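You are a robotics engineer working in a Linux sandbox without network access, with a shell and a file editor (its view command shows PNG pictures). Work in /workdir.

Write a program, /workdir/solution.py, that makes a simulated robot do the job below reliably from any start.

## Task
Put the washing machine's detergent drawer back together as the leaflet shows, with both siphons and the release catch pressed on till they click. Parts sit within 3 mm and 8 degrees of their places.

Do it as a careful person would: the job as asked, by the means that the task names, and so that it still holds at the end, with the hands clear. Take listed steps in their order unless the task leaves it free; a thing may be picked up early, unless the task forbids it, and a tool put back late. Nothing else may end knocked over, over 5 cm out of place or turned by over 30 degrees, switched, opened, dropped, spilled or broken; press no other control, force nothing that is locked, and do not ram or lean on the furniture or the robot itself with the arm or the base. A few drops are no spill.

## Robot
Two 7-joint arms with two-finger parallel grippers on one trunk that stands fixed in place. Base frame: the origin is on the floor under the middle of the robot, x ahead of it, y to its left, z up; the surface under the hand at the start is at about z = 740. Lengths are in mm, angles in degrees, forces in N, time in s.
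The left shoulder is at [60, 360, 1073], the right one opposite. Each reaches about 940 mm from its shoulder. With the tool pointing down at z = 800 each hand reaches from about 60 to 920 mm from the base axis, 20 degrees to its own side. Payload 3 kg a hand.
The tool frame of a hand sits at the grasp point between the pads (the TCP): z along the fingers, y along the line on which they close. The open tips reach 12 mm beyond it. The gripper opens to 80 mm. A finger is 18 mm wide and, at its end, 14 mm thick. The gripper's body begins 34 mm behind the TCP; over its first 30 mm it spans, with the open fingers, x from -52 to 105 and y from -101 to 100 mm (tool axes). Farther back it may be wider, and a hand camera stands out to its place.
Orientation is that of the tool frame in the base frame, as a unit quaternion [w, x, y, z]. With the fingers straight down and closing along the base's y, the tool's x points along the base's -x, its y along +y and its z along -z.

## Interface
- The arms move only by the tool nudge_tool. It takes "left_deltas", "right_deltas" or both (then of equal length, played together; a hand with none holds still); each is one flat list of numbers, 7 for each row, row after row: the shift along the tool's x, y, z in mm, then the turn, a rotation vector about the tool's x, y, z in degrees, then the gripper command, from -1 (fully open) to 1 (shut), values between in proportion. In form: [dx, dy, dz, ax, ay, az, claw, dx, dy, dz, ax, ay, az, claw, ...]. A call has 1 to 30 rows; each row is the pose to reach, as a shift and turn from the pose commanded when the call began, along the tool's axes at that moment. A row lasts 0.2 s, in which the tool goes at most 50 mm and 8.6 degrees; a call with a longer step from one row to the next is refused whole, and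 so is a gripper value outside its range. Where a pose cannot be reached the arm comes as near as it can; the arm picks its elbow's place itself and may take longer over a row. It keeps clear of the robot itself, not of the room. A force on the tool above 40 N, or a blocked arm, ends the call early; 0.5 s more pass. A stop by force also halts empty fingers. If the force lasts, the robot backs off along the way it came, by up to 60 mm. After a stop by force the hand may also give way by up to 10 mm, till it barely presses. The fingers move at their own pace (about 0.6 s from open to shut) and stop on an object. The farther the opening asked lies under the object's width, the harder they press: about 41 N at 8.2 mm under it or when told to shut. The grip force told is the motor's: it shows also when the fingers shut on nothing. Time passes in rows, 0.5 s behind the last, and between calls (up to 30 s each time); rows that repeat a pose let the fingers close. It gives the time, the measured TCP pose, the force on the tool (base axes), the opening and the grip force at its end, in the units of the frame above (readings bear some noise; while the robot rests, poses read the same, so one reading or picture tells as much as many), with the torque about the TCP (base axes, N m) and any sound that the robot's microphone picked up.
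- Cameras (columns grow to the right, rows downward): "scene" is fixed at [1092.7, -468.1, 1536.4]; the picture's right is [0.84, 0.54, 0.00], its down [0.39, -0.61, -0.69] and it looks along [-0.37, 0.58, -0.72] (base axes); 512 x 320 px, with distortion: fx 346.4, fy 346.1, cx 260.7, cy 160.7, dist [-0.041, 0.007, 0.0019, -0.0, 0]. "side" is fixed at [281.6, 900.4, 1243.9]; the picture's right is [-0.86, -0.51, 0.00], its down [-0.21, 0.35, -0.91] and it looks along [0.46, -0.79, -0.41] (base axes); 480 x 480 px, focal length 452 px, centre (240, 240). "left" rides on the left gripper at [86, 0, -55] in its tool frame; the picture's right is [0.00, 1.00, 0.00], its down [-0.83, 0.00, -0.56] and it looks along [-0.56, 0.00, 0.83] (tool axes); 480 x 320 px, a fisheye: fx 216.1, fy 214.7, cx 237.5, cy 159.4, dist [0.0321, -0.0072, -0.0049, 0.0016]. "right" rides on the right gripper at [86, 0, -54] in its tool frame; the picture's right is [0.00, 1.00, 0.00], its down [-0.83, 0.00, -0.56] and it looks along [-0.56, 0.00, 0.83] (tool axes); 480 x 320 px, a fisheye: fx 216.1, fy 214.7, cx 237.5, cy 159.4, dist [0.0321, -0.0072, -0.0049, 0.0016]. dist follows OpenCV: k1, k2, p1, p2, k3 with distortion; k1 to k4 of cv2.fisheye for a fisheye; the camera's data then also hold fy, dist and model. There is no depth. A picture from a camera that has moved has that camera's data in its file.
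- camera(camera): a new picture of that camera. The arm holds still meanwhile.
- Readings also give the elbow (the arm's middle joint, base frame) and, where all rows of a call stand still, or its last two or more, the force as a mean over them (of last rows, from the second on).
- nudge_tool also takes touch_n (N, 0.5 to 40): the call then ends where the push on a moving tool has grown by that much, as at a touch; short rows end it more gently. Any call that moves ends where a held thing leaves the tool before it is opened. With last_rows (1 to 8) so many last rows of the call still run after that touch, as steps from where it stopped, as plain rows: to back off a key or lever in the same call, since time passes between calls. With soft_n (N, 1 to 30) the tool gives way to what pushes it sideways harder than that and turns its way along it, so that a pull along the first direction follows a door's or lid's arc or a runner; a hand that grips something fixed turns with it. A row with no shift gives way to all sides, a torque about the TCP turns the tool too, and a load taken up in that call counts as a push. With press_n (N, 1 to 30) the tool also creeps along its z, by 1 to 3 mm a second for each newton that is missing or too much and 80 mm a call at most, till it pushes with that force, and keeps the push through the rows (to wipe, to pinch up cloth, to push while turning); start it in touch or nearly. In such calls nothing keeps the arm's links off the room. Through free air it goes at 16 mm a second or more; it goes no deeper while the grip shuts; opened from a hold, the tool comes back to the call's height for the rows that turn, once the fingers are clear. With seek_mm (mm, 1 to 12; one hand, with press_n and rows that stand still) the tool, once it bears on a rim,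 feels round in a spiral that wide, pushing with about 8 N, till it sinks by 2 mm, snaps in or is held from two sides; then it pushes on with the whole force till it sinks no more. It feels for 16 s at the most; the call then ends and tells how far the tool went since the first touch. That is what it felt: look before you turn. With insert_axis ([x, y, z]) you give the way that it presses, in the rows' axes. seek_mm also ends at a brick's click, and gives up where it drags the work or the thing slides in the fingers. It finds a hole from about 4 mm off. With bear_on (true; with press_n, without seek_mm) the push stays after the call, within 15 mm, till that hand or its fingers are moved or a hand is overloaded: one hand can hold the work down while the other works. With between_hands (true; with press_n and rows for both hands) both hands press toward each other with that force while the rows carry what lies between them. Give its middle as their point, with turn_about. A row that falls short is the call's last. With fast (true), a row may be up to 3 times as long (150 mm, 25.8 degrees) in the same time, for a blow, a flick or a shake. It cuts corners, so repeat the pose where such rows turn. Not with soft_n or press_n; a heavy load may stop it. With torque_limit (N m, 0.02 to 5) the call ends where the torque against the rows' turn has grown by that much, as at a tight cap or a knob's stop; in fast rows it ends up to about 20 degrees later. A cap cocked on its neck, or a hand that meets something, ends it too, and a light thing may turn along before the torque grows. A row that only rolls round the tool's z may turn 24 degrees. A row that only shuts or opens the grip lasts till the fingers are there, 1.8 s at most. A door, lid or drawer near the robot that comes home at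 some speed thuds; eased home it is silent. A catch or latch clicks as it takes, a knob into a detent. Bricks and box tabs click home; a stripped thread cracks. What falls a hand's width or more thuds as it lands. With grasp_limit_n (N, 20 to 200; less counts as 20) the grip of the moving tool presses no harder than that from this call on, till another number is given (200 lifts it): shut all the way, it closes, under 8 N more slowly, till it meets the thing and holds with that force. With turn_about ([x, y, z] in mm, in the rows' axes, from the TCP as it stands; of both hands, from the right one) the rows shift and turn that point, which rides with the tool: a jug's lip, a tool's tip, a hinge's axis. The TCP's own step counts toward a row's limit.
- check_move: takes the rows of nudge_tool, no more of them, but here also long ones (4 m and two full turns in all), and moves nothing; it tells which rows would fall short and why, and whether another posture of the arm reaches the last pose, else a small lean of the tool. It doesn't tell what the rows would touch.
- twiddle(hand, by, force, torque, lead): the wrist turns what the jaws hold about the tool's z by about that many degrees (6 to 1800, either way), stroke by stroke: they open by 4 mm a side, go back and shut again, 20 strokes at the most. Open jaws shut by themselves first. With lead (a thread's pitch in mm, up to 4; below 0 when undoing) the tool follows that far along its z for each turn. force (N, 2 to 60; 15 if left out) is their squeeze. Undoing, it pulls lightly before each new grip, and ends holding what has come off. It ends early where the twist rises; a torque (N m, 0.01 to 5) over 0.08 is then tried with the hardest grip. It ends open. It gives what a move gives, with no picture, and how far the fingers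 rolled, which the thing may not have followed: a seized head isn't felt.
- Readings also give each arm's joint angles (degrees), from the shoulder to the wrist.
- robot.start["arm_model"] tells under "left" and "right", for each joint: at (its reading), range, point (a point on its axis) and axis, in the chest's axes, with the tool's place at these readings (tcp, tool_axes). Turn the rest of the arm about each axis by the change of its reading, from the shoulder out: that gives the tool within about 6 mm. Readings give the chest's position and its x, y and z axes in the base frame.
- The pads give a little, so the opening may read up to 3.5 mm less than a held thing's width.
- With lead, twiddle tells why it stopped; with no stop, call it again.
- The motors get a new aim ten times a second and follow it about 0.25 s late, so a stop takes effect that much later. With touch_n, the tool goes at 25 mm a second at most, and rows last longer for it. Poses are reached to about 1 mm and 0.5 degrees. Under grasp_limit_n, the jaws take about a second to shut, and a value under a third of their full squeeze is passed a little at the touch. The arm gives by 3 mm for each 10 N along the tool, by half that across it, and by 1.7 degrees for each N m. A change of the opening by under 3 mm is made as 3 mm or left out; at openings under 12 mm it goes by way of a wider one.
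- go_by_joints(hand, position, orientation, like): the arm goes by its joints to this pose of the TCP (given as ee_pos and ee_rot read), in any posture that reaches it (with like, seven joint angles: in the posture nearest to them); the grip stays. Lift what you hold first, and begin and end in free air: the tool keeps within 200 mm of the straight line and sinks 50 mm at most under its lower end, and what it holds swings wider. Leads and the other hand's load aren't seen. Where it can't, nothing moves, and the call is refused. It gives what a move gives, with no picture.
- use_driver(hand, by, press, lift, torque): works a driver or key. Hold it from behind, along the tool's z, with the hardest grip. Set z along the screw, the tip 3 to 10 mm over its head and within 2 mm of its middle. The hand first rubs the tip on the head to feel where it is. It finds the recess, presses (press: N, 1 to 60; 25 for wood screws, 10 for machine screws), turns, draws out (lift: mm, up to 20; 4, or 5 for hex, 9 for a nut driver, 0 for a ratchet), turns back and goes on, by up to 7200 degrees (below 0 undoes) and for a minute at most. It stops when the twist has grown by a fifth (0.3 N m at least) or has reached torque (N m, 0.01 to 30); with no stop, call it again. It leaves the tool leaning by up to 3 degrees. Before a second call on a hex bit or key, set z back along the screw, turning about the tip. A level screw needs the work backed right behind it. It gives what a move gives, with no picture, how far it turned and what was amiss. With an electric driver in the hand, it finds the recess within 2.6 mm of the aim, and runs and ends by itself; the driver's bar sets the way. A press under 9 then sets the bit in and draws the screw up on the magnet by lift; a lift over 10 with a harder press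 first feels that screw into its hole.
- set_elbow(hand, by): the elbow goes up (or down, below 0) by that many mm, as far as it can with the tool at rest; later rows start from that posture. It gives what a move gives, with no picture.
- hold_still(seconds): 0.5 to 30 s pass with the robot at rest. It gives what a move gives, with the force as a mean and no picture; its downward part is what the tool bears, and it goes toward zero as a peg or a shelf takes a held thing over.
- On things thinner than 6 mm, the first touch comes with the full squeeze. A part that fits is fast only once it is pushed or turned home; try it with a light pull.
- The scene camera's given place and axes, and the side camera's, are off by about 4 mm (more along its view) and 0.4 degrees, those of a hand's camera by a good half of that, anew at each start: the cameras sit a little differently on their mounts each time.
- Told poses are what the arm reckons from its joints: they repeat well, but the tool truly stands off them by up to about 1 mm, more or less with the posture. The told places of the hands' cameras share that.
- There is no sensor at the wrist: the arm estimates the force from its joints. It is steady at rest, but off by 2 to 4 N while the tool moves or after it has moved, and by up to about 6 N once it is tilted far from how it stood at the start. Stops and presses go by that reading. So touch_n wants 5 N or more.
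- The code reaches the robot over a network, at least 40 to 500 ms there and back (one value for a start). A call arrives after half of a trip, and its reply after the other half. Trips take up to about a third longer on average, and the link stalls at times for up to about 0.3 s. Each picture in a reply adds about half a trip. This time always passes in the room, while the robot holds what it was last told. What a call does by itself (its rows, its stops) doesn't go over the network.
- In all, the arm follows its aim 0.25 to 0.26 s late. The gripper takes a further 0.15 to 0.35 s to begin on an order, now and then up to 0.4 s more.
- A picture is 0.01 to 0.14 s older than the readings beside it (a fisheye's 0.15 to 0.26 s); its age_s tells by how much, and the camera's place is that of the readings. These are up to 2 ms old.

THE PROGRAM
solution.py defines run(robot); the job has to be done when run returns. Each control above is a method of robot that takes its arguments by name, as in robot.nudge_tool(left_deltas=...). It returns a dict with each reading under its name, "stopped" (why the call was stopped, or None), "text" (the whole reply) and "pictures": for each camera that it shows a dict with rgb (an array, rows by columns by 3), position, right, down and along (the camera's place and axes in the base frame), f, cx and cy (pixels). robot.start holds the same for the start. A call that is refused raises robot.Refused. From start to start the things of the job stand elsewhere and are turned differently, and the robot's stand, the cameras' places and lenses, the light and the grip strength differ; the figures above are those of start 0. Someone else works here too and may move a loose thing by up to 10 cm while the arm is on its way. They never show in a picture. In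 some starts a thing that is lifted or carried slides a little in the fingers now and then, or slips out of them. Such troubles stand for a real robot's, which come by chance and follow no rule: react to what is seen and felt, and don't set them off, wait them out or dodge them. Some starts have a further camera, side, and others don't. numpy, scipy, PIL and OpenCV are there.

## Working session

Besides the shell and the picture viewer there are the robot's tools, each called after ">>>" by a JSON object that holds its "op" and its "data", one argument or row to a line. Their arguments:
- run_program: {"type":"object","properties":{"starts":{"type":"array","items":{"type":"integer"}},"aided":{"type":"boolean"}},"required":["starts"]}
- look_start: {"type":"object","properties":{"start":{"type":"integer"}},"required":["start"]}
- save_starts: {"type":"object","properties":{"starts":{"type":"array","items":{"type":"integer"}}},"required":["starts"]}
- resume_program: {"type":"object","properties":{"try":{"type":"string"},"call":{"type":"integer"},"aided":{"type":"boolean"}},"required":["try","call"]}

Start 0 reads:
t: 0.0
left_ee_pos: [576.5, 304.1, 1031.9]
left_ee_rot: [0.0, 0.001, 1.0, 0.001]
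left_contact_force: [0.0, 0.0, 0.0]
left_moment: [0.0, 0.0, 0.0]
left_opening: 80.1
left_grasp_force: 0.2
left_joint angles: [4.2, -2.3, 2.0, 127.3, 0.0, 54.9, 6.1]
left_elbow: [129.1, 352.1, 1392.0]
right_ee_pos: [622.4, -180.9, 993.6]
right_ee_rot: [0.0, 0.0, 1.0, 0.0]
right_contact_force: [0.0, 0.0, 0.0]
right_moment: [0.0, 0.0, 0.0]
right_opening: 80.1
right_grasp_force: 0.1
right_joint angles: [13.4, 11.9, 4.4, 115.1, -1.1, 53.1, 18.5]
right_elbow: [200.0, -320.1, 1365.0]
chest position: [-0.1, 0.2, 1073.0]
chest axes: [[1.0, 0.0, 0.0], [0.0, 1.0, 0.0], [0.0, 0.0, 1.0]]
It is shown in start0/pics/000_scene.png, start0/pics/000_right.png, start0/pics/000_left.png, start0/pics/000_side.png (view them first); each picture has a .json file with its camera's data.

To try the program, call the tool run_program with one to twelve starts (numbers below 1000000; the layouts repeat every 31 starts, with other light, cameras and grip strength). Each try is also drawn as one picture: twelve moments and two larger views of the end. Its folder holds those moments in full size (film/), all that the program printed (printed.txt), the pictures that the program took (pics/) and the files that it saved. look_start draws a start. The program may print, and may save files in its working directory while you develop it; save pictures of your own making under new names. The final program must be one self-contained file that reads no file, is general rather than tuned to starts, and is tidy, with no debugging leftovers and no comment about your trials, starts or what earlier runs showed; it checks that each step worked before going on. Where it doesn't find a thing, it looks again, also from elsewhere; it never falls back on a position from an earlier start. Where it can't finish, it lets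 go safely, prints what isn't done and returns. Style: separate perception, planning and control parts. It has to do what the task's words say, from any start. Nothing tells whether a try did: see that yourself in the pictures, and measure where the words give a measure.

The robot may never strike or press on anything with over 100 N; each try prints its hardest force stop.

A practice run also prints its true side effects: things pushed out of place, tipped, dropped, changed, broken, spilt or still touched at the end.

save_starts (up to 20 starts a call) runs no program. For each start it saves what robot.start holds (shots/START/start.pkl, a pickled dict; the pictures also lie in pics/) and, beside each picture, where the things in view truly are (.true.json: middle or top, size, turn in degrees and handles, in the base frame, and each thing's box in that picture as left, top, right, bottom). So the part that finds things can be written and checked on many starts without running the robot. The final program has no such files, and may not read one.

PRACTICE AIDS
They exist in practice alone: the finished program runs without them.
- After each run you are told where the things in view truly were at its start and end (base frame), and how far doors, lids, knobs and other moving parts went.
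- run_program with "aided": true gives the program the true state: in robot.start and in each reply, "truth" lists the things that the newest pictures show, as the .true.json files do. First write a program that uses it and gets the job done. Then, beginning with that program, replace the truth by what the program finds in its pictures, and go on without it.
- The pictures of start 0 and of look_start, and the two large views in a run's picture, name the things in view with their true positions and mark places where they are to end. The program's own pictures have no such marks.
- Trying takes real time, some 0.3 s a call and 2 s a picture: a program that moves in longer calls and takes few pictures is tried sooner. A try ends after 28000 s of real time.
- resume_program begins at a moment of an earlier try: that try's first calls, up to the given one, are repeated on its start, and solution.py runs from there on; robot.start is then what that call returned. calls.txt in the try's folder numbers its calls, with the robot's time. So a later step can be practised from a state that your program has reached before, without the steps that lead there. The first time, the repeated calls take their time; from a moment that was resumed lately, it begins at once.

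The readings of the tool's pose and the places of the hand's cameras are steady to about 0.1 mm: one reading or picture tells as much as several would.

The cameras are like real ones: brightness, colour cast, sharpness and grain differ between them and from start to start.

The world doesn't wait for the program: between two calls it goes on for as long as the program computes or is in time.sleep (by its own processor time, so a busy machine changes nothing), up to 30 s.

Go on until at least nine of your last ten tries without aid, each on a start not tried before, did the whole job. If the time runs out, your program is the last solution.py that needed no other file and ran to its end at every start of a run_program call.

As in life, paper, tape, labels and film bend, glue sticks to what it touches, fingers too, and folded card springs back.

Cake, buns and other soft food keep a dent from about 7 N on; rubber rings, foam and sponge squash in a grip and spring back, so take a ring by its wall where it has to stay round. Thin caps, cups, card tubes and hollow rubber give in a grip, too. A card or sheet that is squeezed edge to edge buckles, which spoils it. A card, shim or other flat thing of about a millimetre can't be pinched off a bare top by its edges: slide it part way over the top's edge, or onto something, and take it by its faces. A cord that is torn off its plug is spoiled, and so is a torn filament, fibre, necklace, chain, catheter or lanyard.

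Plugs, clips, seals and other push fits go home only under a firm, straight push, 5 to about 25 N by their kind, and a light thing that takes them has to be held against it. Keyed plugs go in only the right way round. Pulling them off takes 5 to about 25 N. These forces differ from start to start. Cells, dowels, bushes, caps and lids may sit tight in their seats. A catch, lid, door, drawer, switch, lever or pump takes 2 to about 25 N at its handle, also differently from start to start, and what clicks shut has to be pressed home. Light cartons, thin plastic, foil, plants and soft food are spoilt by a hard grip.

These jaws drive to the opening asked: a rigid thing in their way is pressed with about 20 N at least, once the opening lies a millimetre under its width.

```bash
cd /workdir; ls -laR . | head -50; cat start0/pics/*.json; nproc; free -g; python3 -c "import cv2, numpy, scipy; print(cv2.__version__, numpy.__version__, scipy.__version__)"
```

```text
.:
total 16
drwxr-xr-x  4 agent agent 4096 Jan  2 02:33 .
drwxr-xr-x 22 root  root  4096 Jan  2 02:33 ..
drwxr-xr-x  2 agent agent 4096 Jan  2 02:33 pics
drwxr-xr-x  3 agent agent 4096 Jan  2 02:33 start0

./pics:
total 8
drwxr-xr-x 2 agent agent 4096 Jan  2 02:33 .
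drwxr-xr-x 4 agent agent 4096 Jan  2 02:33 ..

./start0:
total 12
drwxr-xr-x 3 agent agent 4096 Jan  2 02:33 .
drwxr-xr-x 4 agent agent 4096 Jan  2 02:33 ..
drwxr-xr-x 2 agent agent 4096 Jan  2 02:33 pics

./start0/pics:
total 1096
drwxr-xr-x 2 agent agent   4096 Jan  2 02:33 .
drwxr-xr-x 3 agent agent   4096 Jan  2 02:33 ..
-rw-r--r-- 1 agent agent    271 Jan  1  1970 000_left.json
-rw-r--r-- 1 agent agent 237248 Jan  1  1970 000_left.png
-rw-r--r-- 1 agent agent    269 Jan  1  1970 000_right.json
-rw-r--r-- 1 agent agent 224250 Jan  1  1970 000_right.png
-rw-r--r-- 1 agent agent    271 Jan  1  1970 000_scene.json
-rw-r--r-- 1 agent agent 278512 Jan  1  1970 000_scene.png
-rw-r--r-- 1 agent agent    197 Jan  1  1970 000_side.json
-rw-r--r-- 1 agent agent 352403 Jan  1  1970 000_side.png
{"position": [491.5, 302.4, 1087.7], "right": [0.0015, 1.0, 0.0005], "down": [0.8271, -0.0015, 0.5619], "along": [0.5619, -0.0005, -0.8271], "f": 216.1, "cx": 237.5, "cy": 159.4, "fy": 214.7, "dist": [0.0321, -0.0072, -0.0049, 0.0016], "model": "fisheye", "age_s": 0.176}{"position": [537.0, -180.9, 1047.3], "right": [0.0003, 1.0, -0.0005], "down": [0.8267, 0.0, 0.5625], "along": [0.5625, -0.0006, -0.8267], "f": 216.1, "cx": 237.5, "cy": 159.4, "fy": 214.7, "dist": [0.0321, -0.0072, -0.0049, 0.0016], "model": "fisheye", "age_s": 0.208}{"position": [1092.7, -468.1, 1536.4], "right": [0.8427, 0.5384, 0.0], "down": [0.3895, -0.6096, -0.6904], "along": [-0.3718, 0.5818, -0.7234], "f": 346.4, "cx": 260.7, "cy": 160.7, "fy": 346.1, "dist": [-0.041, 0.007, 0.0019, -0.0, 0], "model": "radial", "age_s": 0.106}{"position": [281.6, 900.4, 1243.9], "right": [-0.8605, -0.5094, 0.0], "down": [-0.2086, 0.3524, -0.9123], "along": [0.4647, -0.7851, -0.4095], "f": 452.3, "cx": 240.0, "cy": 240.0, "age_s":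 0.115}2
               total        used        free      shared  buff/cache   available
Mem:               3           0           3           0           0           3
Swap:              0           0           0
4.12.0 2.3.5 1.16.1
```

View /workdir/start0/pics/000_scene.png

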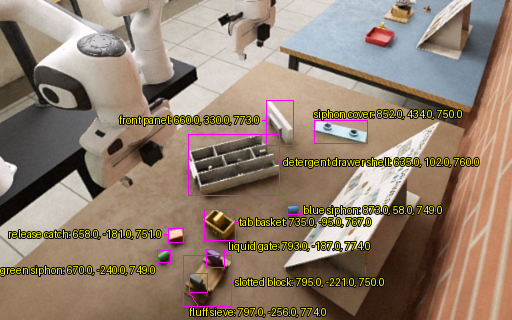

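View /workdir/start0/pics/000_right.png

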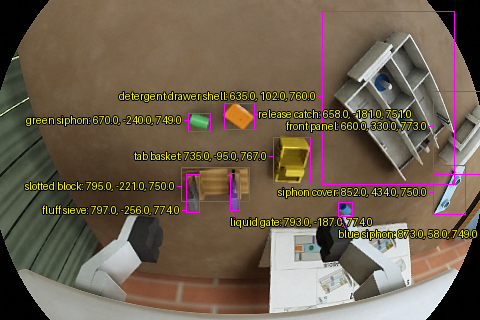

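View /workdir/start0/pics/000_left.png

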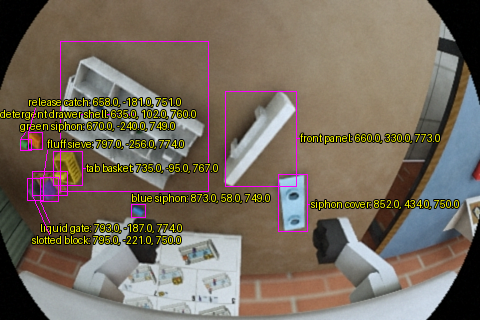

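View /workdir/start0/pics/000_side.png

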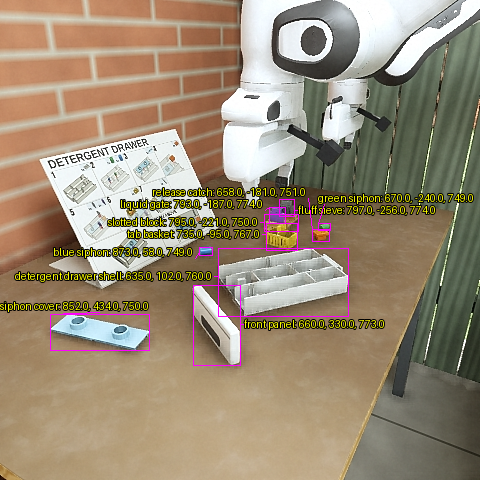

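>>> {"op": "save_starts", "data": {
  "starts": [0,1,2,3,4,5,6,7,8,9,10,11,12,13,14,15]
}}

```text
shots/0: start.pkl, pics/000_scene.true.json, pics/000_right.true.json, pics/000_left.true.json, pics/000_side.true.json
shots/1: start.pkl, pics/000_scene.true.json, pics/000_right.true.json, pics/000_left.true.json, pics/000_side.true.json
shots/2: start.pkl, pics/000_scene.true.json, pics/000_right.true.json, pics/000_left.true.json, pics/000_side.true.json
shots/3: start.pkl, pics/000_scene.true.json, pics/000_right.true.json, pics/000_left.true.json, pics/000_side.true.json
shots/4: start.pkl, pics/000_scene.true.json, pics/000_right.true.json, pics/000_left.true.json, pics/000_side.true.json
shots/5: start.pkl, pics/000_scene.true.json, pics/000_right.true.json, pics/000_left.true.json, pics/000_side.true.json
shots/6: start.pkl, pics/000_scene.true.json, pics/000_right.true.json, pics/000_left.true.json, pics/000_side.true.json
shots/7: start.pkl, pics/000_scene.true.json, pics/000_right.true.json, pics/000_left.true.json, pics/000_side.true.json
shots/8: start.pkl, pics/000_scene.true.json, pics/000_right.true.json, pics/000_left.true.json, pics/000_side.true.json
shots/9: start.pkl, pics/000_scene.true.json, pics/000_right.true.json, pics/000_left.true.json, pics/000_side.true.json
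shots/10: start.pkl, pics/000_scene.true.json, pics/000_right.true.json, pics/000_left.true.json, pics/000_side.true.json
shots/11: start.pkl, pics/000_scene.true.json, pics/000_right.true.json, pics/000_left.true.json, pics/000_side.true.json
shots/12: start.pkl, pics/000_scene.true.json, pics/000_right.true.json, pics/000_left.true.json, pics/000_side.true.json
shots/13: start.pkl, pics/000_scene.true.json, pics/000_right.true.json, pics/000_left.true.json, pics/000_side.true.json
shots/14: start.pkl, pics/000_scene.true.json, pics/000_right.true.json, pics/000_left.true.json, pics/000_side.true.json
shots/15: start.pkl, pics/000_scene.true.json, pics/000_right.true.json, pics/000_left.true.json, pics/000_side.true.json
```

>>> {"op": "save_starts", "data": {
  "starts": [16,17,18,19,20,21,22,23,24,25,26,27,28,29,30]
}}

```text
shots/16: start.pkl, pics/000_scene.true.json, pics/000_right.true.json, pics/000_left.true.json, pics/000_side.true.json
shots/17: start.pkl, pics/000_scene.true.json, pics/000_right.true.json, pics/000_left.true.json, pics/000_side.true.json
shots/18: start.pkl, pics/000_scene.true.json, pics/000_right.true.json, pics/000_left.true.json, pics/000_side.true.json
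shots/19: start.pkl, pics/000_scene.true.json, pics/000_right.true.json, pics/000_left.true.json, pics/000_side.true.json
shots/20: start.pkl, pics/000_scene.true.json, pics/000_right.true.json, pics/000_left.true.json, pics/000_side.true.json
shots/21: start.pkl, pics/000_scene.true.json, pics/000_right.true.json, pics/000_left.true.json, pics/000_side.true.json
shots/22: start.pkl, pics/000_scene.true.json, pics/000_right.true.json, pics/000_left.true.json, pics/000_side.true.json
shots/23: start.pkl, pics/000_scene.true.json, pics/000_right.true.json, pics/000_left.true.json, pics/000_side.true.json
shots/24: start.pkl, pics/000_scene.true.json, pics/000_right.true.json, pics/000_left.true.json, pics/000_side.true.json
shots/25: start.pkl, pics/000_scene.true.json, pics/000_right.true.json, pics/000_left.true.json, pics/000_side.true.json
shots/26: start.pkl, pics/000_scene.true.json, pics/000_right.true.json, pics/000_left.true.json, pics/000_side.true.json
shots/27: start.pkl, pics/000_scene.true.json, pics/000_right.true.json, pics/000_left.true.json, pics/000_side.true.json
shots/28: start.pkl, pics/000_scene.true.json, pics/000_right.true.json, pics/000_left.true.json, pics/000_side.true.json
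shots/29: start.pkl, pics/000_scene.true.json, pics/000_right.true.json, pics/000_left.true.json, pics/000_side.true.json
shots/30: start.pkl, pics/000_scene.true.json, pics/000_right.true.json, pics/000_left.true.json, pics/000_side.true.json
```

```bash
cd /workdir; ls shots/0 shots/0/pics; cat shots/0/pics/000_scene.true.json; echo; python3 -c "
import pickle
s=pickle.load(open('shots/0/start.pkl','rb'))
for k,v in s.items():
    if k=='pictures':
        for c,p in v.items(): print(c,{a:(b if a!='rgb' else b.shape) for a,b in p.items()})
    else: print(k,':',v)
"; pip list 2>/dev/null; which gcc g++ cc clang
```

```text
shots/0:
pics
start.pkl

shots/0/pics:
000_left.json
000_left.png
000_left.true.json
000_right.json
000_right.png
000_right.true.json
000_scene.json
000_scene.png
000_scene.true.json
000_side.json
000_side.png
000_side.true.json
{"time_s": 0.0, "things": [{"name": "detergent drawer shell", "centre": [635.0, 102.0, 760.0], "size": [252.0, 150.0, 40.0], "yaw": 53.0, "tilt": 0, "foot_top_z": [740.0, 780.0], "box": [188, 134, 279, 195]}, {"name": "liquid gate", "centre": [793.0, -187.0, 774.0], "size": [12.0, 45.0, 57.0], "yaw": -87.0, "tilt": 0, "foot_top_z": [746.0, 803.0], "box": [206, 249, 224, 267]}, {"name": "fluff sieve", "centre": [797.0, -256.0, 774.0], "size": [12.0, 45.0, 57.0], "yaw": -87.0, "tilt": 0, "foot_top_z": [746.0, 803.0], "box": [189, 273, 207, 292]}, {"name": "tab basket", "centre": [735.0, -95.0, 767.0], "size": [69.0, 44.0, 55.0], "yaw": -4.0, "tilt": 0, "foot_top_z": [740.0, 795.0], "box": [204, 209, 235, 240]}, {"name": "siphon cover", "centre": [852.0, 434.0, 750.0], "size": [177.0, 52.0, 20.0], "yaw": 12.0, "tilt": 0, "foot_top_z": [740.0, 760.0], "box": [314, 120, 367, 143]}, {"name": "front panel", "centre": [660.0, 330.0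, 773.0], "size": [30.0, 170.0, 66.0], "yaw": -123.0, "tilt": 0, "foot_top_z": [740.0, 806.0], "box": [266, 100, 293, 145]}, {"name": "blue siphon", "centre": [873.0, 58.0, 749.0], "size": [19.0, 19.0, 29.0], "yaw": -135.0, "tilt": 90, "foot_top_z": [740.0, 759.0], "box": [287, 205, 299, 214]}, {"name": "green siphon", "centre": [670.0, -240.0, 749.0], "size": [19.0, 19.0, 29.0], "yaw": 70.0, "tilt": 90, "foot_top_z": [740.0, 759.0], "box": [157, 250, 170, 262]}, {"name": "release catch", "centre": [658.0, -181.0, 751.0], "size": [38.0, 26.0, 22.0], "yaw": -128.0, "tilt": 0, "foot_top_z": [740.0, 762.0], "box": [168, 228, 183, 242]}, {"name": "slotted block", "centre": [795.0, -221.0, 750.0], "size": [120.0, 60.0, 20.0], "yaw": -87.0, "tilt": 0, "foot_top_z": [740.0, 760.0], "box": [183, 255, 231, 306]}]}
stopped : None
text : t: 0.0
left_ee_pos: [576.5, 304.1, 1031.9]
left_ee_rot: [0.0, 0.001, 1.0, 0.001]
left_contact_force: [0.0, 0.0, 0.0]
left_moment: [0.0, 0.0, 0.0]
left_opening: 80.1
left_grasp_force: 0.2
left_joint angles: [4.2, -2.3, 2.0, 127.3, 0.0, 54.9, 6.1]
left_elbow: [129.1, 352.1, 1392.0]
right_ee_pos: [622.4, -180.9, 993.6]
right_ee_rot: [0.0, 0.0, 1.0, 0.0]
right_contact_force: [0.0, 0.0, 0.0]
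right_moment: [0.0, 0.0, 0.0]
right_opening: 80.1
right_grasp_force: 0.1
right_joint angles: [13.4, 11.9, 4.4, 115.1, -1.1, 53.1, 18.5]
right_elbow: [200.0, -320.1, 1365.0]
chest position: [-0.1, 0.2, 1073.0]
chest axes: [[1.0, 0.0, 0.0], [0.0, 1.0, 0.0], [0.0, 0.0, 1.0]]
t : 0.0
left_ee_pos : [576.5, 304.1, 1031.9]
left_ee_rot : [0.0, 0.001, 1.0, 0.001]
left_contact_force : [0.0, 0.0, 0.0]
left_moment : [0.0, 0.0, 0.0]
left_opening : 80.1
left_grasp_force : 0.2
left_joint angles : [4.2, -2.3, 2.0, 127.3, 0.0, 54.9, 6.1]
left_elbow : [129.1, 352.1, 1392.0]
right_ee_pos : [622.4, -180.9, 993.6]
right_ee_rot : [0.0, 0.0, 1.0, 0.0]
right_contact_force : [0.0, 0.0, 0.0]
right_moment : [0.0, 0.0, 0.0]
right_opening : 80.1
right_grasp_force : 0.1
right_joint angles : [13.4, 11.9, 4.4, 115.1, -1.1, 53.1, 18.5]
right_elbow : [200.0, -320.1, 1365.0]
chest position : [-0.1, 0.2, 1073.0]
chest axes : [[1.0, 0.0, 0.0], [0.0, 1.0, 0.0], [0.0, 0.0, 1.0]]
scene {'position': array([1092.7, -468.1, 1536.4]), 'right': array([0.8427, 0.5384, 0.    ]), 'down': array([ 0.3895, -0.6096, -0.6904]), 'along': array([-0.3718,  0.5818, -0.7234]), 'f': 346.4, 'cx': 260.7, 'cy': 160.7, 'fy': 346.1, 'dist': array([-0.041 ,  0.007 ,  0.0019, -0.    ,  0.    ]), 'model': 'radial', 'age_s': 0.106, 'rgb': (320, 512, 3)}
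right {'position': array([ 537. , -180.9, 1047.3]), 'right': array([ 3.e-04,  1.e+00, -5.e-04]), 'down': array([0.8267, 0.    , 0.5625]), 'along': array([ 5.625e-01, -6.000e-04, -8.267e-01]), 'f': 216.1, 'cx': 237.5, 'cy': 159.4, 'fy': 214.7, 'dist': array([ 0.0321, -0.0072, -0.0049,  0.0016]), 'model': 'fisheye', 'age_s': 0.208, 'rgb': (320, 480, 3)}
left {'position': array([ 491.5,  302.4, 1087.7]), 'right': array([1.5e-03, 1.0e+00, 5.0e-04]), 'down': array([ 0.8271, -0.0015,  0.5619]), 'along': array([ 5.619e-01, -5.000e-04, -8.271e-01]), 'f': 216.1, 'cx': 237.5, 'cy': 159.4, 'fy': 214.7, 'dist': array([ 0.0321, -0.0072, -0.0049,  0.0016]), 'model': 'fisheye', 'age_s': 0.176, 'rgb': (320, 480, 3)}
side {'position': array([ 281.6,  900.4, 1243.9]), 'right': array([-0.8605, -0.5094,  0.    ]), 'down': array([-0.2086,  0.3524, -0.9123]), 'along': array([ 0.4647, -0.7851, -0.4095]), 'f': 452.3, 'cx': 240.0, 'cy': 240.0, 'age_s': 0.115, 'rgb': (480, 480, 3)}
arm_model : {'left': {'at': [4.22, -2.27, 1.95, 127.34, 0.02, 54.95, 6.06], 'range': [[-164.0, 164.0], [-99.0, 99.0], [-164.0, 164.0], [6.0, 174.0], [-164.0, 164.0], [-33.0, 179.0], [-209.0, 119.0]], 'point': [[60.0, 360.0, 0.0], [60.0, 360.0, 0.0], [47.5, 360.9, 315.8], [129.5, 352.1, 319.0], [489.1, 313.4, 165.8], [489.1, 313.4, 165.8], [576.5, 304.1, 58.8]], 'axis': [[0.0, 0.0, -1.0], [0.0736, 0.9973, 0.0], [0.0394, -0.0029, -0.9992], [0.1075, 0.9942, 0.0013], [-0.8137, 0.0872, 0.5747], [0.1073, 0.9942, 0.001], [0.0003, -0.0011, 1.0]], 'slides': [False, False, False, False, False, False, False], 'tcp': [576.5, 304.2, -41.2], 'tool_axes': [[-1.0, 0.0017, 0.0003], [0.0017, 1.0, 0.0011], [-0.0003, 0.0011, -1.0]]}, 'right': {'at': [13.42, 11.87, 4.43, 115.08, -1.14, 53.06, 18.49], 'range': [[-164.0, 164.0], [-99.0, 99.0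], [-164.0, 164.0], [6.0, 174.0], [-164.0, 164.0], [-33.0, 179.0], [-209.0, 119.0]], 'point': [[60.0, -360.0, 0.0], [60.0, -360.0, 0.0], [123.2, -344.9, 309.2], [200.0, -320.0, 292.3], [538.8, -208.7, 127.7], [538.8, -208.7, 127.7], [622.3, -180.9, 20.7]], 'axis': [[0.0, 0.0, 1.0], [-0.2322, 0.9727, 0.0], [0.2, 0.0477, 0.9786], [-0.305, 0.9522, 0.0159], [0.7585, 0.253, -0.6005], [-0.3165, 0.9486, 0.0], [0.0005, 0.0001, -1.0]], 'slides': [False, False, False, False, False, False, False], 'tcp': [622.4, -180.9, -79.3], 'tool_axes': [[-1.0, 0.0007, -0.0005], [0.0007, 1.0, 0.0001], [0.0005, 0.0001, -1.0]]}}which: no gcc in (/usr/local/sbin:/usr/local/bin:/usr/sbin:/usr/bin:/sbin:/bin)
which: no g++ in (/usr/local/sbin:/usr/local/bin:/usr/sbin:/usr/bin:/sbin:/bin)
which: no cc in (/usr/local/sbin:/usr/local/bin:/usr/sbin:/usr/bin:/sbin:/bin)
which: no clang in (/usr/local/sbin:/usr/local/bin:/usr/sbin:/usr/bin:/sbin:/bin)
```

```bash
cd /workdir; python3 -c "
import json,pickle
for i in range(31):
    T={}
    for c in ['scene','right','left','side']:
        try:
            for t in json.load(open(f'shots/{i}/pics/000_{c}.true.json'))['things']: T[t['name']]=t
        except Exception as e: print('no',c)
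    s=pickle.load(open(f'shots/{i}/start.pkl','rb'))
    print('==',i,s['left_ee_pos'],s['right_ee_pos'],s['chest position'],list(s['pictures']))
    if i<10:
      for n,t in T.items(): print('   ',n,t['centre'],t['size'],t['yaw'],t['tilt'],t['foot_top_z'],[k for k in t if k not in ('name','centre','size','yaw','tilt','foot_top_z','box')])
"; python3 -c "
import importlib
for m in ['numba','torch','sklearn','skimage','matplotlib','mujoco','trimesh']:
    try: importlib.import_module(m); print(m,'ok')
    except Exception as e: print(m,'no')
"; python3 --version
```

```text
== 0 [576.5, 304.1, 1031.9] [622.4, -180.9, 993.6] [-0.1, 0.2, 1073.0] ['scene', 'right', 'left', 'side']
    detergent drawer shell [635.0, 102.0, 760.0] [252.0, 150.0, 40.0] 53.0 0 [740.0, 780.0] []
    liquid gate [793.0, -187.0, 774.0] [12.0, 45.0, 57.0] -87.0 0 [746.0, 803.0] []
    fluff sieve [797.0, -256.0, 774.0] [12.0, 45.0, 57.0] -87.0 0 [746.0, 803.0] []
    tab basket [735.0, -95.0, 767.0] [69.0, 44.0, 55.0] -4.0 0 [740.0, 795.0] []
    siphon cover [852.0, 434.0, 750.0] [177.0, 52.0, 20.0] 12.0 0 [740.0, 760.0] []
    front panel [660.0, 330.0, 773.0] [30.0, 170.0, 66.0] -123.0 0 [740.0, 806.0] []
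    blue siphon [873.0, 58.0, 749.0] [19.0, 19.0, 29.0] -135.0 90 [740.0, 759.0] []
    green siphon [670.0, -240.0, 749.0] [19.0, 19.0, 29.0] 70.0 90 [740.0, 759.0] []
    release catch [658.0, -181.0, 751.0] [38.0, 26.0, 22.0] -128.0 0 [740.0, 762.0] []
    slotted block [795.0, -221.0, 750.0] [120.0, 60.0, 20.0] -87.0 0 [740.0, 760.0] []
== 1 [633.0, 231.5, 1052.5] [522.2, -251.0, 1084.2] [0.1, -0.1, 1073.0] ['scene', 'right', 'left', 'side']
    detergent drawer shell [540.0, -203.0, 760.0] [252.0, 150.0, 40.0] -79.0 0 [740.0, 780.0] []
    liquid gate [817.0, -219.0, 774.0] [12.0, 45.0, 57.0] -79.0 0 [746.0, 803.0] []
    fluff sieve [830.0, -288.0, 774.0] [12.0, 45.0, 57.0] -79.0 0 [746.0, 803.0] []
    tab basket [583.0, -527.0, 767.0] [69.0, 44.0, 55.0] 99.0 0 [740.0, 795.0] []
    siphon cover [793.0, 231.0, 750.0] [177.0, 52.0, 20.0] 173.0 0 [740.0, 760.0] []
    front panel [512.0, 266.0, 773.0] [30.0, 170.0, 66.0] 71.0 0 [740.0, 806.0] []
    blue siphon [643.0, 171.0, 749.0] [19.0, 19.0, 29.0] -166.0 90 [740.0, 759.0] []
    green siphon [764.0, 107.0, 749.0] [19.0, 19.0, 29.0] 77.0 90 [740.0, 759.0] []
    release catch [725.0, -166.0, 751.0] [38.0, 26.0, 22.0] -122.0 0 [740.0, 762.0] []
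== 2 [591.7, 358.7, 1039.3] [621.6, -194.3, 1050.7] [-0.0, -0.1, 1072.9] ['scene', 'right', 'left', 'side']
    detergent drawer shell [740.0, 71.0, 760.0] [252.0, 150.0, 40.0] 170.0 0 [740.0, 780.0] []
    liquid gate [803.0, -88.0, 774.0] [12.0, 45.0, 57.0] -81.0 0 [746.0, 803.0] []
    fluff sieve [814.0, -157.0, 774.0] [12.0, 45.0, 57.0] -81.0 0 [746.0, 803.0] []
    tab basket [650.0, -374.0, 767.0] [69.0, 44.0, 55.0] -113.0 0 [740.0, 795.0] []
    siphon cover [756.0, 360.0, 750.0] [177.0, 52.0, 20.0] -99.0 0 [740.0, 760.0] []
    front panel [529.0, 434.0, 773.0] [30.0, 170.0, 66.0] -105.0 0 [740.0, 806.0] []
    blue siphon [873.0, 255.0, 749.0] [19.0, 19.0, 29.0] 58.0 90 [740.0, 759.0] []
    green siphon [609.0, -195.0, 749.0] [19.0, 19.0, 29.0] 61.0 90 [740.0, 759.0] []
    release catch [540.0, -15.0, 751.0] [38.0, 26.0, 22.0] 79.0 0 [740.0, 762.0] []
    slotted block [808.0, -123.0, 750.0] [120.0, 60.0, 20.0] -81.0 0 [740.0, 760.0] []
== 3 [575.7, 267.7, 1001.8] [503.9, -262.3, 994.9] [0.1, -0.1, 1073.1] ['scene', 'right', 'left', 'side']
    detergent drawer shell [736.0, 7.0, 760.0] [252.0, 150.0, 40.0] 45.0 0 [740.0, 780.0] []
    liquid gate [777.0, -277.0, 774.0] [12.0, 45.0, 57.0] -74.0 0 [746.0, 803.0] []
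    fluff sieve [797.0, -344.0, 774.0] [12.0, 45.0, 57.0] -74.0 0 [746.0, 803.0] []
    tab basket [567.0, -270.0, 767.0] [69.0, 44.0, 55.0] -141.0 0 [740.0, 795.0] []
    siphon cover [828.0, 292.0, 750.0] [177.0, 52.0, 20.0] 21.0 0 [740.0, 760.0] []
    front panel [693.0, 455.0, 773.0] [30.0, 170.0, 66.0] 155.0 0 [740.0, 806.0] []
    blue siphon [673.0, 260.0, 749.0] [19.0, 19.0, 29.0] 6.0 90 [740.0, 759.0] []
    green siphon [682.0, -379.0, 749.0] [19.0, 19.0, 29.0] 4.0 90 [740.0, 759.0] []
    release catch [839.0, -182.0, 751.0] [38.0, 26.0, 22.0] 12.0 0 [740.0, 762.0] []
    slotted block [787.0, -310.0, 750.0] [120.0, 60.0, 20.0] -74.0 0 [740.0, 760.0] []
== 4 [447.2, 358.4, 1021.3] [532.8, -111.1, 1005.9] [0.1, -0.1, 1073.2] ['scene', 'right', 'left', 'side']
    detergent drawer shell [633.0, 205.0, 760.0] [252.0, 150.0, 40.0] 47.0 0 [740.0, 780.0] []
    liquid gate [737.0, -111.0, 774.0] [12.0, 45.0, 57.0] -113.0 0 [746.0, 803.0] []
    fluff sieve [709.0, -176.0, 774.0] [12.0, 45.0, 57.0] -113.0 0 [746.0, 803.0] []
    tab basket [637.0, -11.0, 767.0] [69.0, 44.0, 55.0] -117.0 0 [740.0, 795.0] []
    siphon cover [842.0, 338.0, 750.0] [177.0, 52.0, 20.0] 82.0 0 [740.0, 760.0] []
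    front panel [611.0, 539.0, 773.0] [30.0, 170.0, 66.0] -62.0 0 [740.0, 806.0] []
    blue siphon [695.0, 449.0, 749.0] [19.0, 19.0, 29.0] -152.0 90 [740.0, 759.0] []
    green siphon [785.0, 18.0, 749.0] [19.0, 19.0, 29.0] -21.0 90 [740.0, 759.0] []
    release catch [829.0, -58.0, 751.0] [38.0, 26.0, 22.0] 67.0 0 [740.0, 762.0] []
    slotted block [723.0, -143.0, 750.0] [120.0, 60.0, 20.0] -113.0 0 [740.0, 760.0] []
== 5 [608.3, 214.9, 1068.9] [612.6, -242.0, 1040.6] [-0.1, -0.1, 1073.1] ['scene', 'right', 'left', 'side']
    detergent drawer shell [613.0, 23.0, 760.0] [252.0, 150.0, 40.0] -15.0 0 [740.0, 780.0] []
    liquid gate [818.0, -261.0, 774.0] [12.0, 45.0, 57.0] -82.0 0 [746.0, 803.0] []
    fluff sieve [827.0, -331.0, 774.0] [12.0, 45.0, 57.0] -82.0 0 [746.0, 803.0] []
    tab basket [727.0, -178.0, 767.0] [69.0, 44.0, 55.0] -59.0 0 [740.0, 795.0] []
    siphon cover [710.0, 234.0, 750.0] [177.0, 52.0, 20.0] 163.0 0 [740.0, 760.0] []
    front panel [579.0, 390.0, 773.0] [30.0, 170.0, 66.0] -20.0 0 [740.0, 806.0] []
    blue siphon [828.0, 88.0, 749.0] [19.0, 19.0, 29.0] 151.0 90 [740.0, 759.0] []
    green siphon [871.0, -116.0, 749.0] [19.0, 19.0, 29.0] -18.0 90 [740.0, 759.0] []
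    release catch [814.0, -181.0, 751.0] [38.0, 26.0, 22.0] -48.0 0 [740.0, 762.0] []
    slotted block [823.0, -296.0, 750.0] [120.0, 60.0, 20.0] -82.0 0 [740.0, 760.0] []
== 6 [494.5, 201.6, 1082.8] [563.6, -203.0, 987.3] [0.1, -0.0, 1073.0] ['scene', 'right', 'left', 'side']
    detergent drawer shell [733.0, 9.0, 760.0] [252.0, 150.0, 40.0] -89.0 0 [740.0, 780.0] []
    liquid gate [851.0, -228.0, 774.0] [12.0, 45.0, 57.0] -124.0 0 [746.0, 803.0] []
    fluff sieve [812.0, -286.0, 774.0] [12.0, 45.0, 57.0] -124.0 0 [746.0, 803.0] []
    tab basket [726.0, -477.0, 767.0] [69.0, 44.0, 55.0] -8.0 0 [740.0, 795.0] []
    siphon cover [801.0, 248.0, 750.0] [177.0, 52.0, 20.0] -175.0 0 [740.0, 760.0] []
    front panel [553.0, 341.0, 773.0] [30.0, 170.0, 66.0] 75.0 0 [740.0, 806.0] []
    blue siphon [869.0, 65.0, 749.0] [19.0, 19.0, 29.0] 155.0 90 [740.0, 759.0] []
    green siphon [563.0, -59.0, 749.0] [19.0, 19.0, 29.0] 119.0 90 [740.0, 759.0] []
    release catch [672.0, -246.0, 751.0] [38.0, 26.0, 22.0] -43.0 0 [740.0, 762.0] []
    slotted block [832.0, -257.0, 750.0] [120.0, 60.0, 20.0] -124.0 0 [740.0, 760.0] []
== 7 [616.7, 222.9, 1044.5] [655.2, -225.1, 1027.4] [-0.1, -0.1, 1073.1] ['scene', 'right', 'left', 'side']
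    detergent drawer shell [605.0, 23.0, 760.0] [252.0, 150.0, 40.0] 145.0 0 [740.0, 780.0] []
    liquid gate [781.0, -328.0, 774.0] [12.0, 45.0, 57.0] -78.0 0 [746.0, 803.0] []
    fluff sieve [795.0, -397.0, 774.0] [12.0, 45.0, 57.0] -78.0 0 [746.0, 803.0] []
    tab basket [593.0, -284.0, 767.0] [69.0, 44.0, 55.0] -61.0 0 [740.0, 795.0] []
    siphon cover [731.0, 408.0, 750.0] [177.0, 52.0, 20.0] 110.0 0 [740.0, 760.0] []
    front panel [539.0, 310.0, 773.0] [30.0, 170.0, 66.0] 51.0 0 [740.0, 806.0] []
    blue siphon [793.0, 125.0, 749.0] [19.0, 19.0, 29.0] 166.0 90 [740.0, 759.0] []
    green siphon [903.0, -418.0, 749.0] [19.0, 19.0, 29.0] -124.0 90 [740.0, 759.0] []
    release catch [867.0, -40.0, 751.0] [38.0, 26.0, 22.0] 46.0 0 [740.0, 762.0] []
    slotted block [788.0, -363.0, 750.0] [120.0, 60.0, 20.0] -78.0 0 [740.0, 760.0] []
    drawer leaflet [1037.0, -154.0, 873.0] [420.0, 193.0, 265.0] -81.0 0 [740.0, 1005.0] []
== 8 [553.2, 207.1, 1061.7] [479.9, -263.5, 1025.1] [-0.0, -0.0, 1073.0] ['scene', 'right', 'left', 'side']
    detergent drawer shell [720.0, -57.0, 760.0] [252.0, 150.0, 40.0] -180.0 0 [740.0, 780.0] []
    liquid gate [739.0, -277.0, 774.0] [12.0, 45.0, 57.0] -96.0 0 [746.0, 803.0] []
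    fluff sieve [732.0, -347.0, 774.0] [12.0, 45.0, 57.0] -96.0 0 [746.0, 803.0] []
    tab basket [818.0, -475.0, 767.0] [69.0, 44.0, 55.0] -170.0 0 [740.0, 795.0] []
    siphon cover [817.0, 353.0, 750.0] [177.0, 52.0, 20.0] -62.0 0 [740.0, 760.0] []
    front panel [753.0, 143.0, 773.0] [30.0, 170.0, 66.0] 159.0 0 [740.0, 806.0] []
    blue siphon [627.0, 127.0, 749.0] [19.0, 19.0, 29.0] -80.0 90 [740.0, 759.0] []
    green siphon [850.0, 89.0, 749.0] [19.0, 19.0, 29.0] 138.0 90 [740.0, 759.0] []
    release catch [880.0, -285.0, 751.0] [38.0, 26.0, 22.0] -75.0 0 [740.0, 762.0] []
    slotted block [736.0, -312.0, 750.0] [120.0, 60.0, 20.0] -96.0 0 [740.0, 760.0] []
== 9 [567.7, 334.0, 1060.6] [495.9, -220.2, 1037.2] [0.0, -0.1, 1073.2] ['scene', 'right', 'left', 'side']
    detergent drawer shell [696.0, 2.0, 760.0] [252.0, 150.0, 40.0] 171.0 0 [740.0, 780.0] []
    liquid gate [823.0, -169.0, 774.0] [12.0, 45.0, 57.0] -126.0 0 [746.0, 803.0] []
    fluff sieve [781.0, -225.0, 774.0] [12.0, 45.0, 57.0] -126.0 0 [746.0, 803.0] []
    tab basket [692.0, -341.0, 767.0] [69.0, 44.0, 55.0] -64.0 0 [740.0, 795.0] []
    siphon cover [807.0, 326.0, 750.0] [177.0, 52.0, 20.0] 65.0 0 [740.0, 760.0] []
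    front panel [811.0, 160.0, 773.0] [30.0, 170.0, 66.0] 96.0 0 [740.0, 806.0] []
    blue siphon [680.0, 240.0, 749.0] [19.0, 19.0, 29.0] -43.0 90 [740.0, 759.0] []
    green siphon [864.0, 11.0, 749.0] [19.0, 19.0, 29.0] -53.0 90 [740.0, 759.0] []
    release catch [642.0, -144.0, 751.0] [38.0, 26.0, 22.0] 92.0 0 [740.0, 762.0] []
    slotted block [802.0, -197.0, 750.0] [120.0, 60.0, 20.0] -126.0 0 [740.0, 760.0] []
== 10 [520.0, 214.3, 1037.2] [533.3, -198.5, 1035.0] [-0.1, -0.0, 1073.1] ['scene', 'right', 'left', 'side']
== 11 [652.8, 161.0, 1041.5] [508.8, -290.5, 1046.4] [-0.2, 0.2, 1073.1] ['scene', 'right', 'left', 'side']
== 12 [554.2, 418.5, 1078.0] [614.6, -116.6, 1072.4] [0.2, 0.1, 1073.1] ['scene', 'right', 'left', 'side']
== 13 [600.1, 333.7, 1080.4] [553.0, -194.8, 1069.0] [0.1, 0.1, 1072.9] ['scene', 'right', 'left', 'side']
== 14 [569.7, 262.5, 1089.2] [477.6, -252.7, 1018.5] [-0.0, 0.0, 1073.1] ['scene', 'right', 'left', 'side']
== 15 [533.4, 227.9, 1079.3] [605.4, -294.0, 1057.5] [0.0, 0.0, 1072.8] ['scene', 'right', 'left', 'side']
== 16 [524.9, 313.5, 990.3] [508.1, -154.1, 1081.5] [0.1, -0.1, 1072.9] ['scene', 'right', 'left', 'side']
== 17 [603.0, 267.0, 1006.9] [345.6, -668.0, 1026.5] [0.0, -0.1, 1073.0] ['scene', 'right', 'left', 'side']
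== 18 [575.7, 274.0, 1024.6] [637.4, -253.1, 990.7] [0.0, 0.0, 1072.9] ['scene', 'right', 'left', 'side']
== 19 [631.4, 201.6, 1071.3] [617.6, -305.9, 1002.0] [-0.0, -0.1, 1073.0] ['scene', 'right', 'left', 'side']
== 20 [556.2, 194.3, 988.2] [561.3, -372.1, 1008.0] [0.0, -0.2, 1073.0] ['scene', 'right', 'left', 'side']
== 21 [648.9, 205.9, 996.5] [631.1, -265.3, 1037.0] [-0.2, 0.3, 1072.9] ['scene', 'right', 'left', 'side']
== 22 [517.7, 257.3, 1041.3] [515.1, -195.1, 992.2] [-0.0, 0.0, 1072.9] ['scene', 'right', 'left', 'side']
== 23 [556.2, 174.0, 1034.3] [472.2, -209.5, 1009.8] [-0.2, -0.0, 1073.0] ['scene', 'right', 'left', 'side']
== 24 [490.7, 214.9, 1006.8] [485.4, -203.9, 1049.5] [0.2, -0.0, 1073.0] ['scene', 'right', 'left', 'side']
== 25 [588.3, 189.7, 1050.9] [581.4, -240.1, 1087.9] [-0.1, -0.0, 1073.0] ['scene', 'right', 'left', 'side']
== 26 [498.7, 213.2, 1026.2] [513.5, -139.9, 1055.8] [-0.1, -0.1, 1073.0] ['scene', 'right', 'left', 'side']
== 27 [602.7, 289.5, 1002.1] [362.5, -651.1, 1039.5] [-0.2, -0.1, 1073.0] ['scene', 'right', 'left', 'side']
== 28 [579.9, 193.2, 988.0] [641.7, -224.6, 1084.7] [0.0, 0.0, 1072.9] ['scene', 'right', 'left', 'side']
== 29 [589.2, 323.6, 1028.2] [592.8, -147.5, 1065.8] [-0.0, 0.1, 1072.9] ['scene', 'right', 'left', 'side']
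== 30 [497.9, 220.0, 1041.7] [561.9, -233.6, 1045.0] [-0.1, 0.1, 1073.1] ['scene', 'right', 'left', 'side']
numba no
torch no
sklearn no
skimage no
matplotlib no
mujoco ok
trimesh no
Python 3.13.15
```

>>> {"op": "look_start", "data": {
  "start": 1
}}

```text
t: 0.0
left_ee_pos: [633.0, 231.5, 1052.5]
left_ee_rot: [0.0, 0.0, 1.0, 0.0]
left_contact_force: [0.0, 0.0, 0.0]
left_moment: [0.0, 0.0, 0.0]
left_opening: 80.1
left_grasp_force: 0.0
left_joint angles: [7.0, 7.7, 5.9, 111.6, -0.9, 60.8, 13.3]
left_elbow: [181.8, 336.9, 1375.0]
right_ee_pos: [522.2, -251.0, 1084.2]
right_ee_rot: [-0.001, -0.002, 1.0, -0.001]
right_contact_force: [0.0, 0.0, 0.0]
right_moment: [0.0, 0.0, 0.0]
right_opening: 80.1
right_grasp_force: 0.2
right_joint angles: [5.7, -13.0, 7.1, 131.0, 1.8, 62.0, 11.6]
right_elbow: [66.9, -348.8, 1399.0]
chest position: [0.1, -0.1, 1073.0]
chest axes: [[1.0, 0.0, 0.0], [0.0, 1.0, 0.0], [0.0, 0.0, 1.0]]
pictures: runs/003_start1/pics/000_scene.png, runs/003_start1/pics/000_right.png, runs/003_start1/pics/000_left.png, runs/003_start1/pics/000_side.png
```

View /workdir/runs/003_start1/pics/000_scene.png

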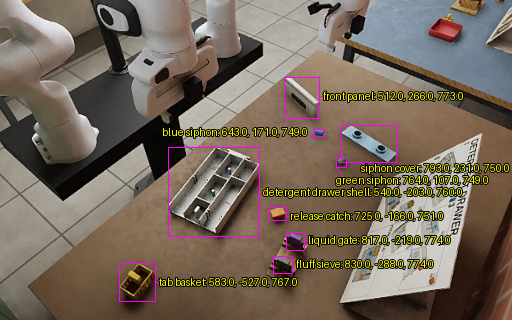

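```bash
cd /workdir; mkdir -p tmp; cat > up.py <<'E'
import sys,cv2
# usage: up.py in out scale [x0 y0 x1 y1]
im=cv2.imread(sys.argv[1]); s=float(sys.argv[3])
if len(sys.argv)>4:
    x0,y0,x1,y1=map(int,sys.argv[4:8]); im=im[y0:y1,x0:x1]
cv2.imwrite(sys.argv[2],cv2.resize(im,None,fx=s,fy=s,interpolation=cv2.INTER_CUBIC))
E
python3 up.py shots/0/pics/000_side.png tmp/a.png 4 20 110 350 380; python3 up.py shots/0/pics/000_right.png tmp/b.png 3
```

```text
(no output)
```

View /workdir/tmp/a.png

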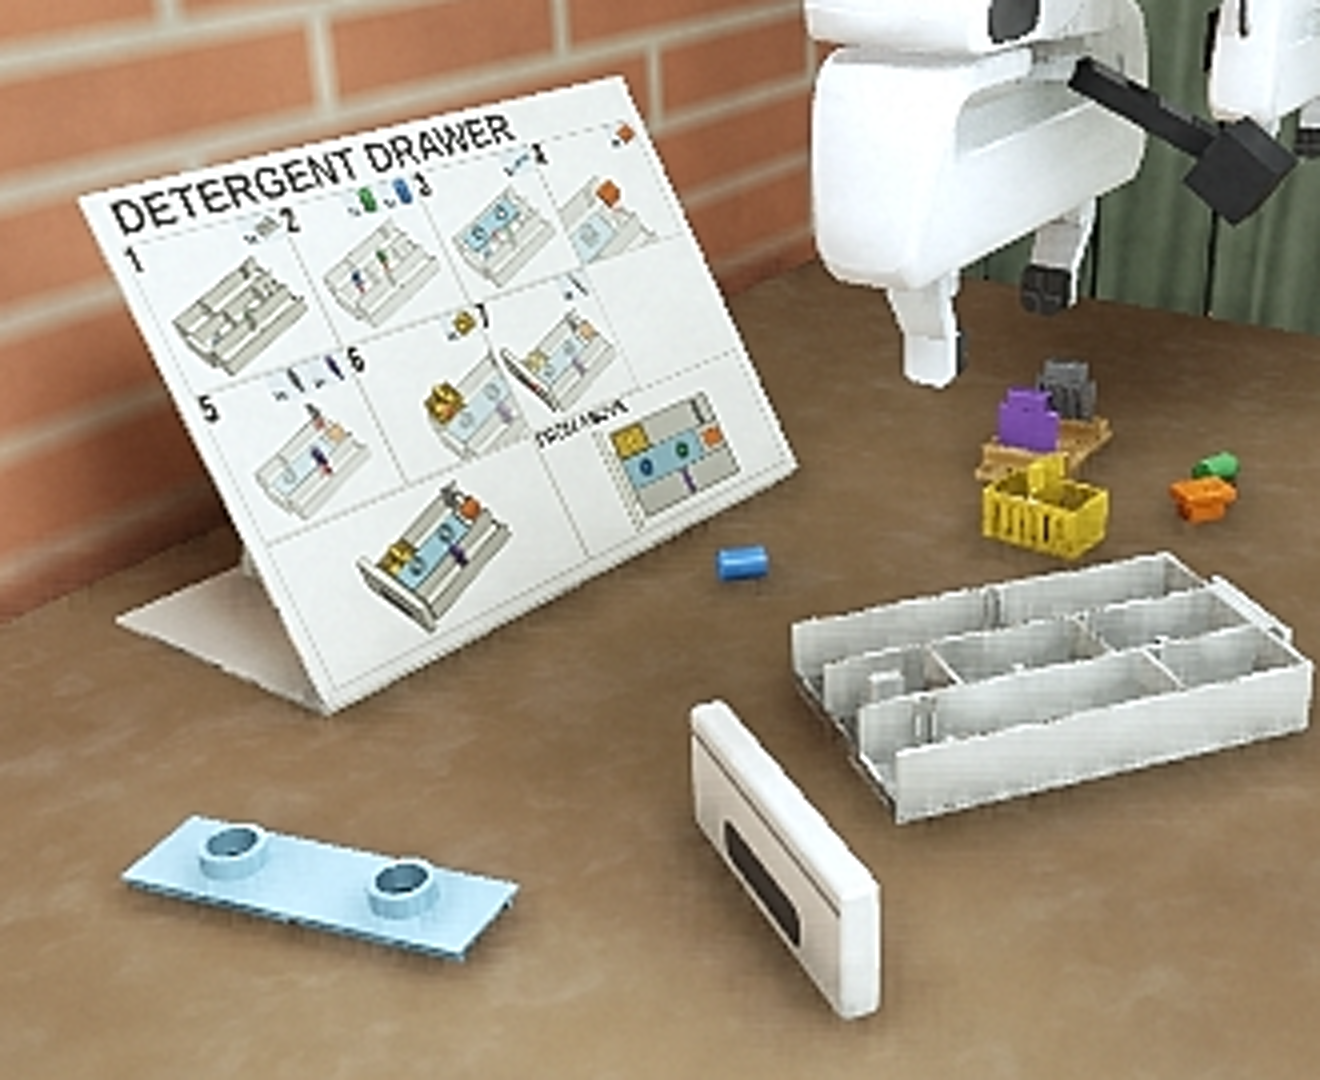

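View /workdir/tmp/b.png

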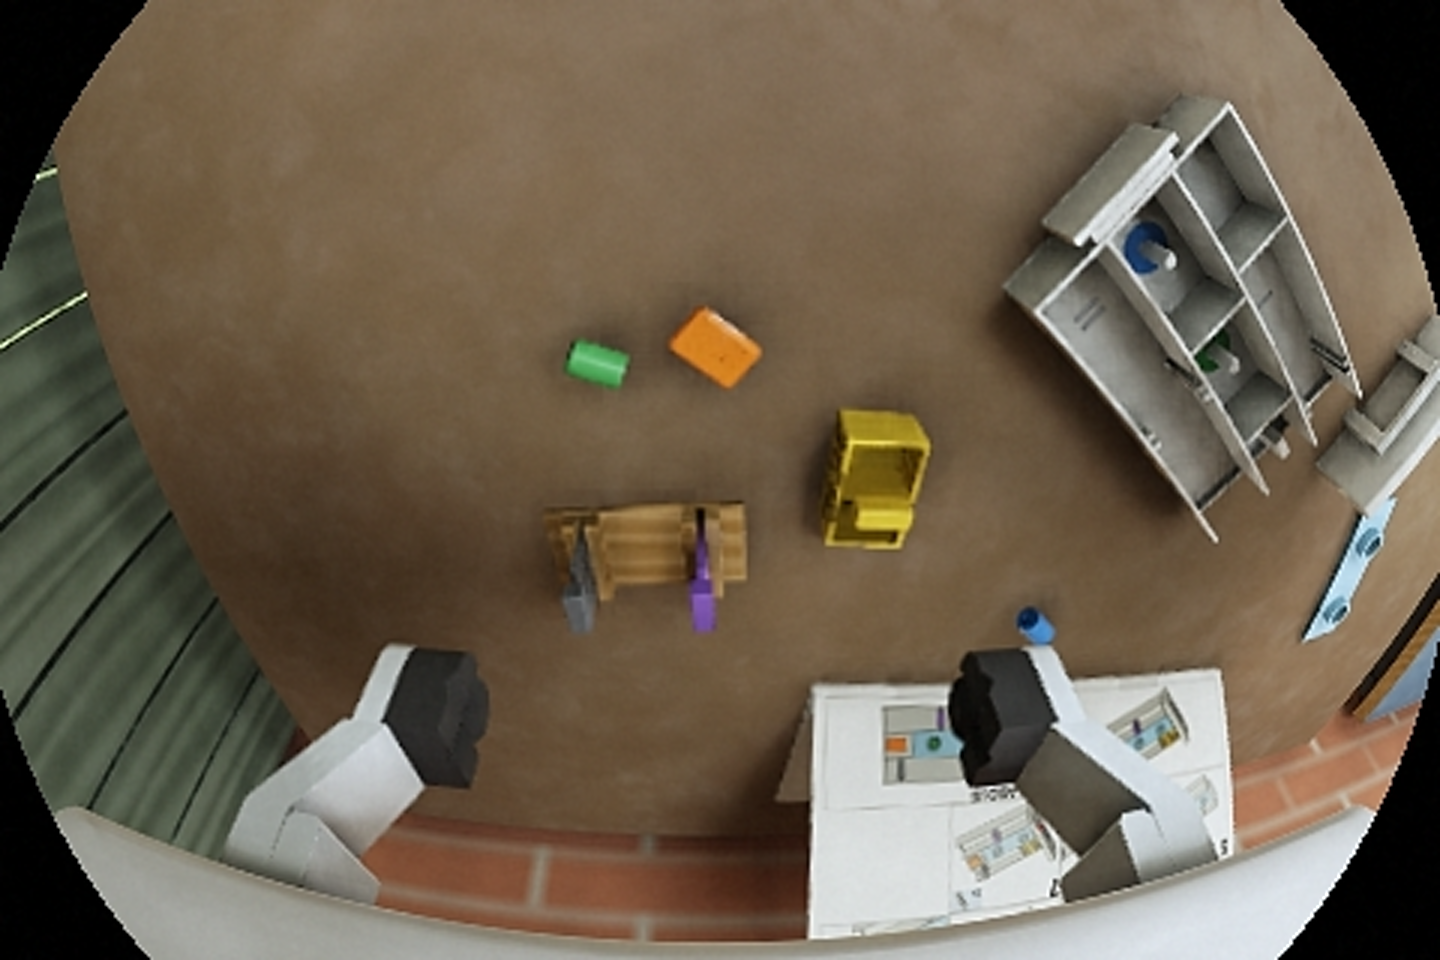

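```bash
cd /workdir; cat > sheet.py <<'E'
import cv2,numpy as np,sys
def sheet(ims,cols,labels=None):
    h=max(i.shape[0] for i in ims); w=max(i.shape[1] for i in ims)
    rows=(len(ims)+cols-1)//cols
    S=np.zeros((rows*h,cols*w,3),np.uint8)
    for k,i in enumerate(ims):
        i=i.copy()
        if labels is not None: cv2.putText(i,str(labels[k]),(4,16),0,0.55,(0,255,255),2)
        S[k//cols*h:k//cols*h+i.shape[0],k%cols*w:k%cols*w+i.shape[1]]=i
    return S
E
python3 -c "
from sheet import *
for n,r in enumerate([range(0,12),range(12,24)]):
  cv2.imwrite(f'tmp/s{n}.png',sheet([cv2.imread(f'shots/{i}/pics/000_side.png') for i in r],4,list(r)))
cv2.imwrite(f'tmp/s2.png',sheet([cv2.imread(f'shots/{i}/pics/000_scene.png') for i in range(16)],4,list(range(16))))
"
```

```text
(no output)
```

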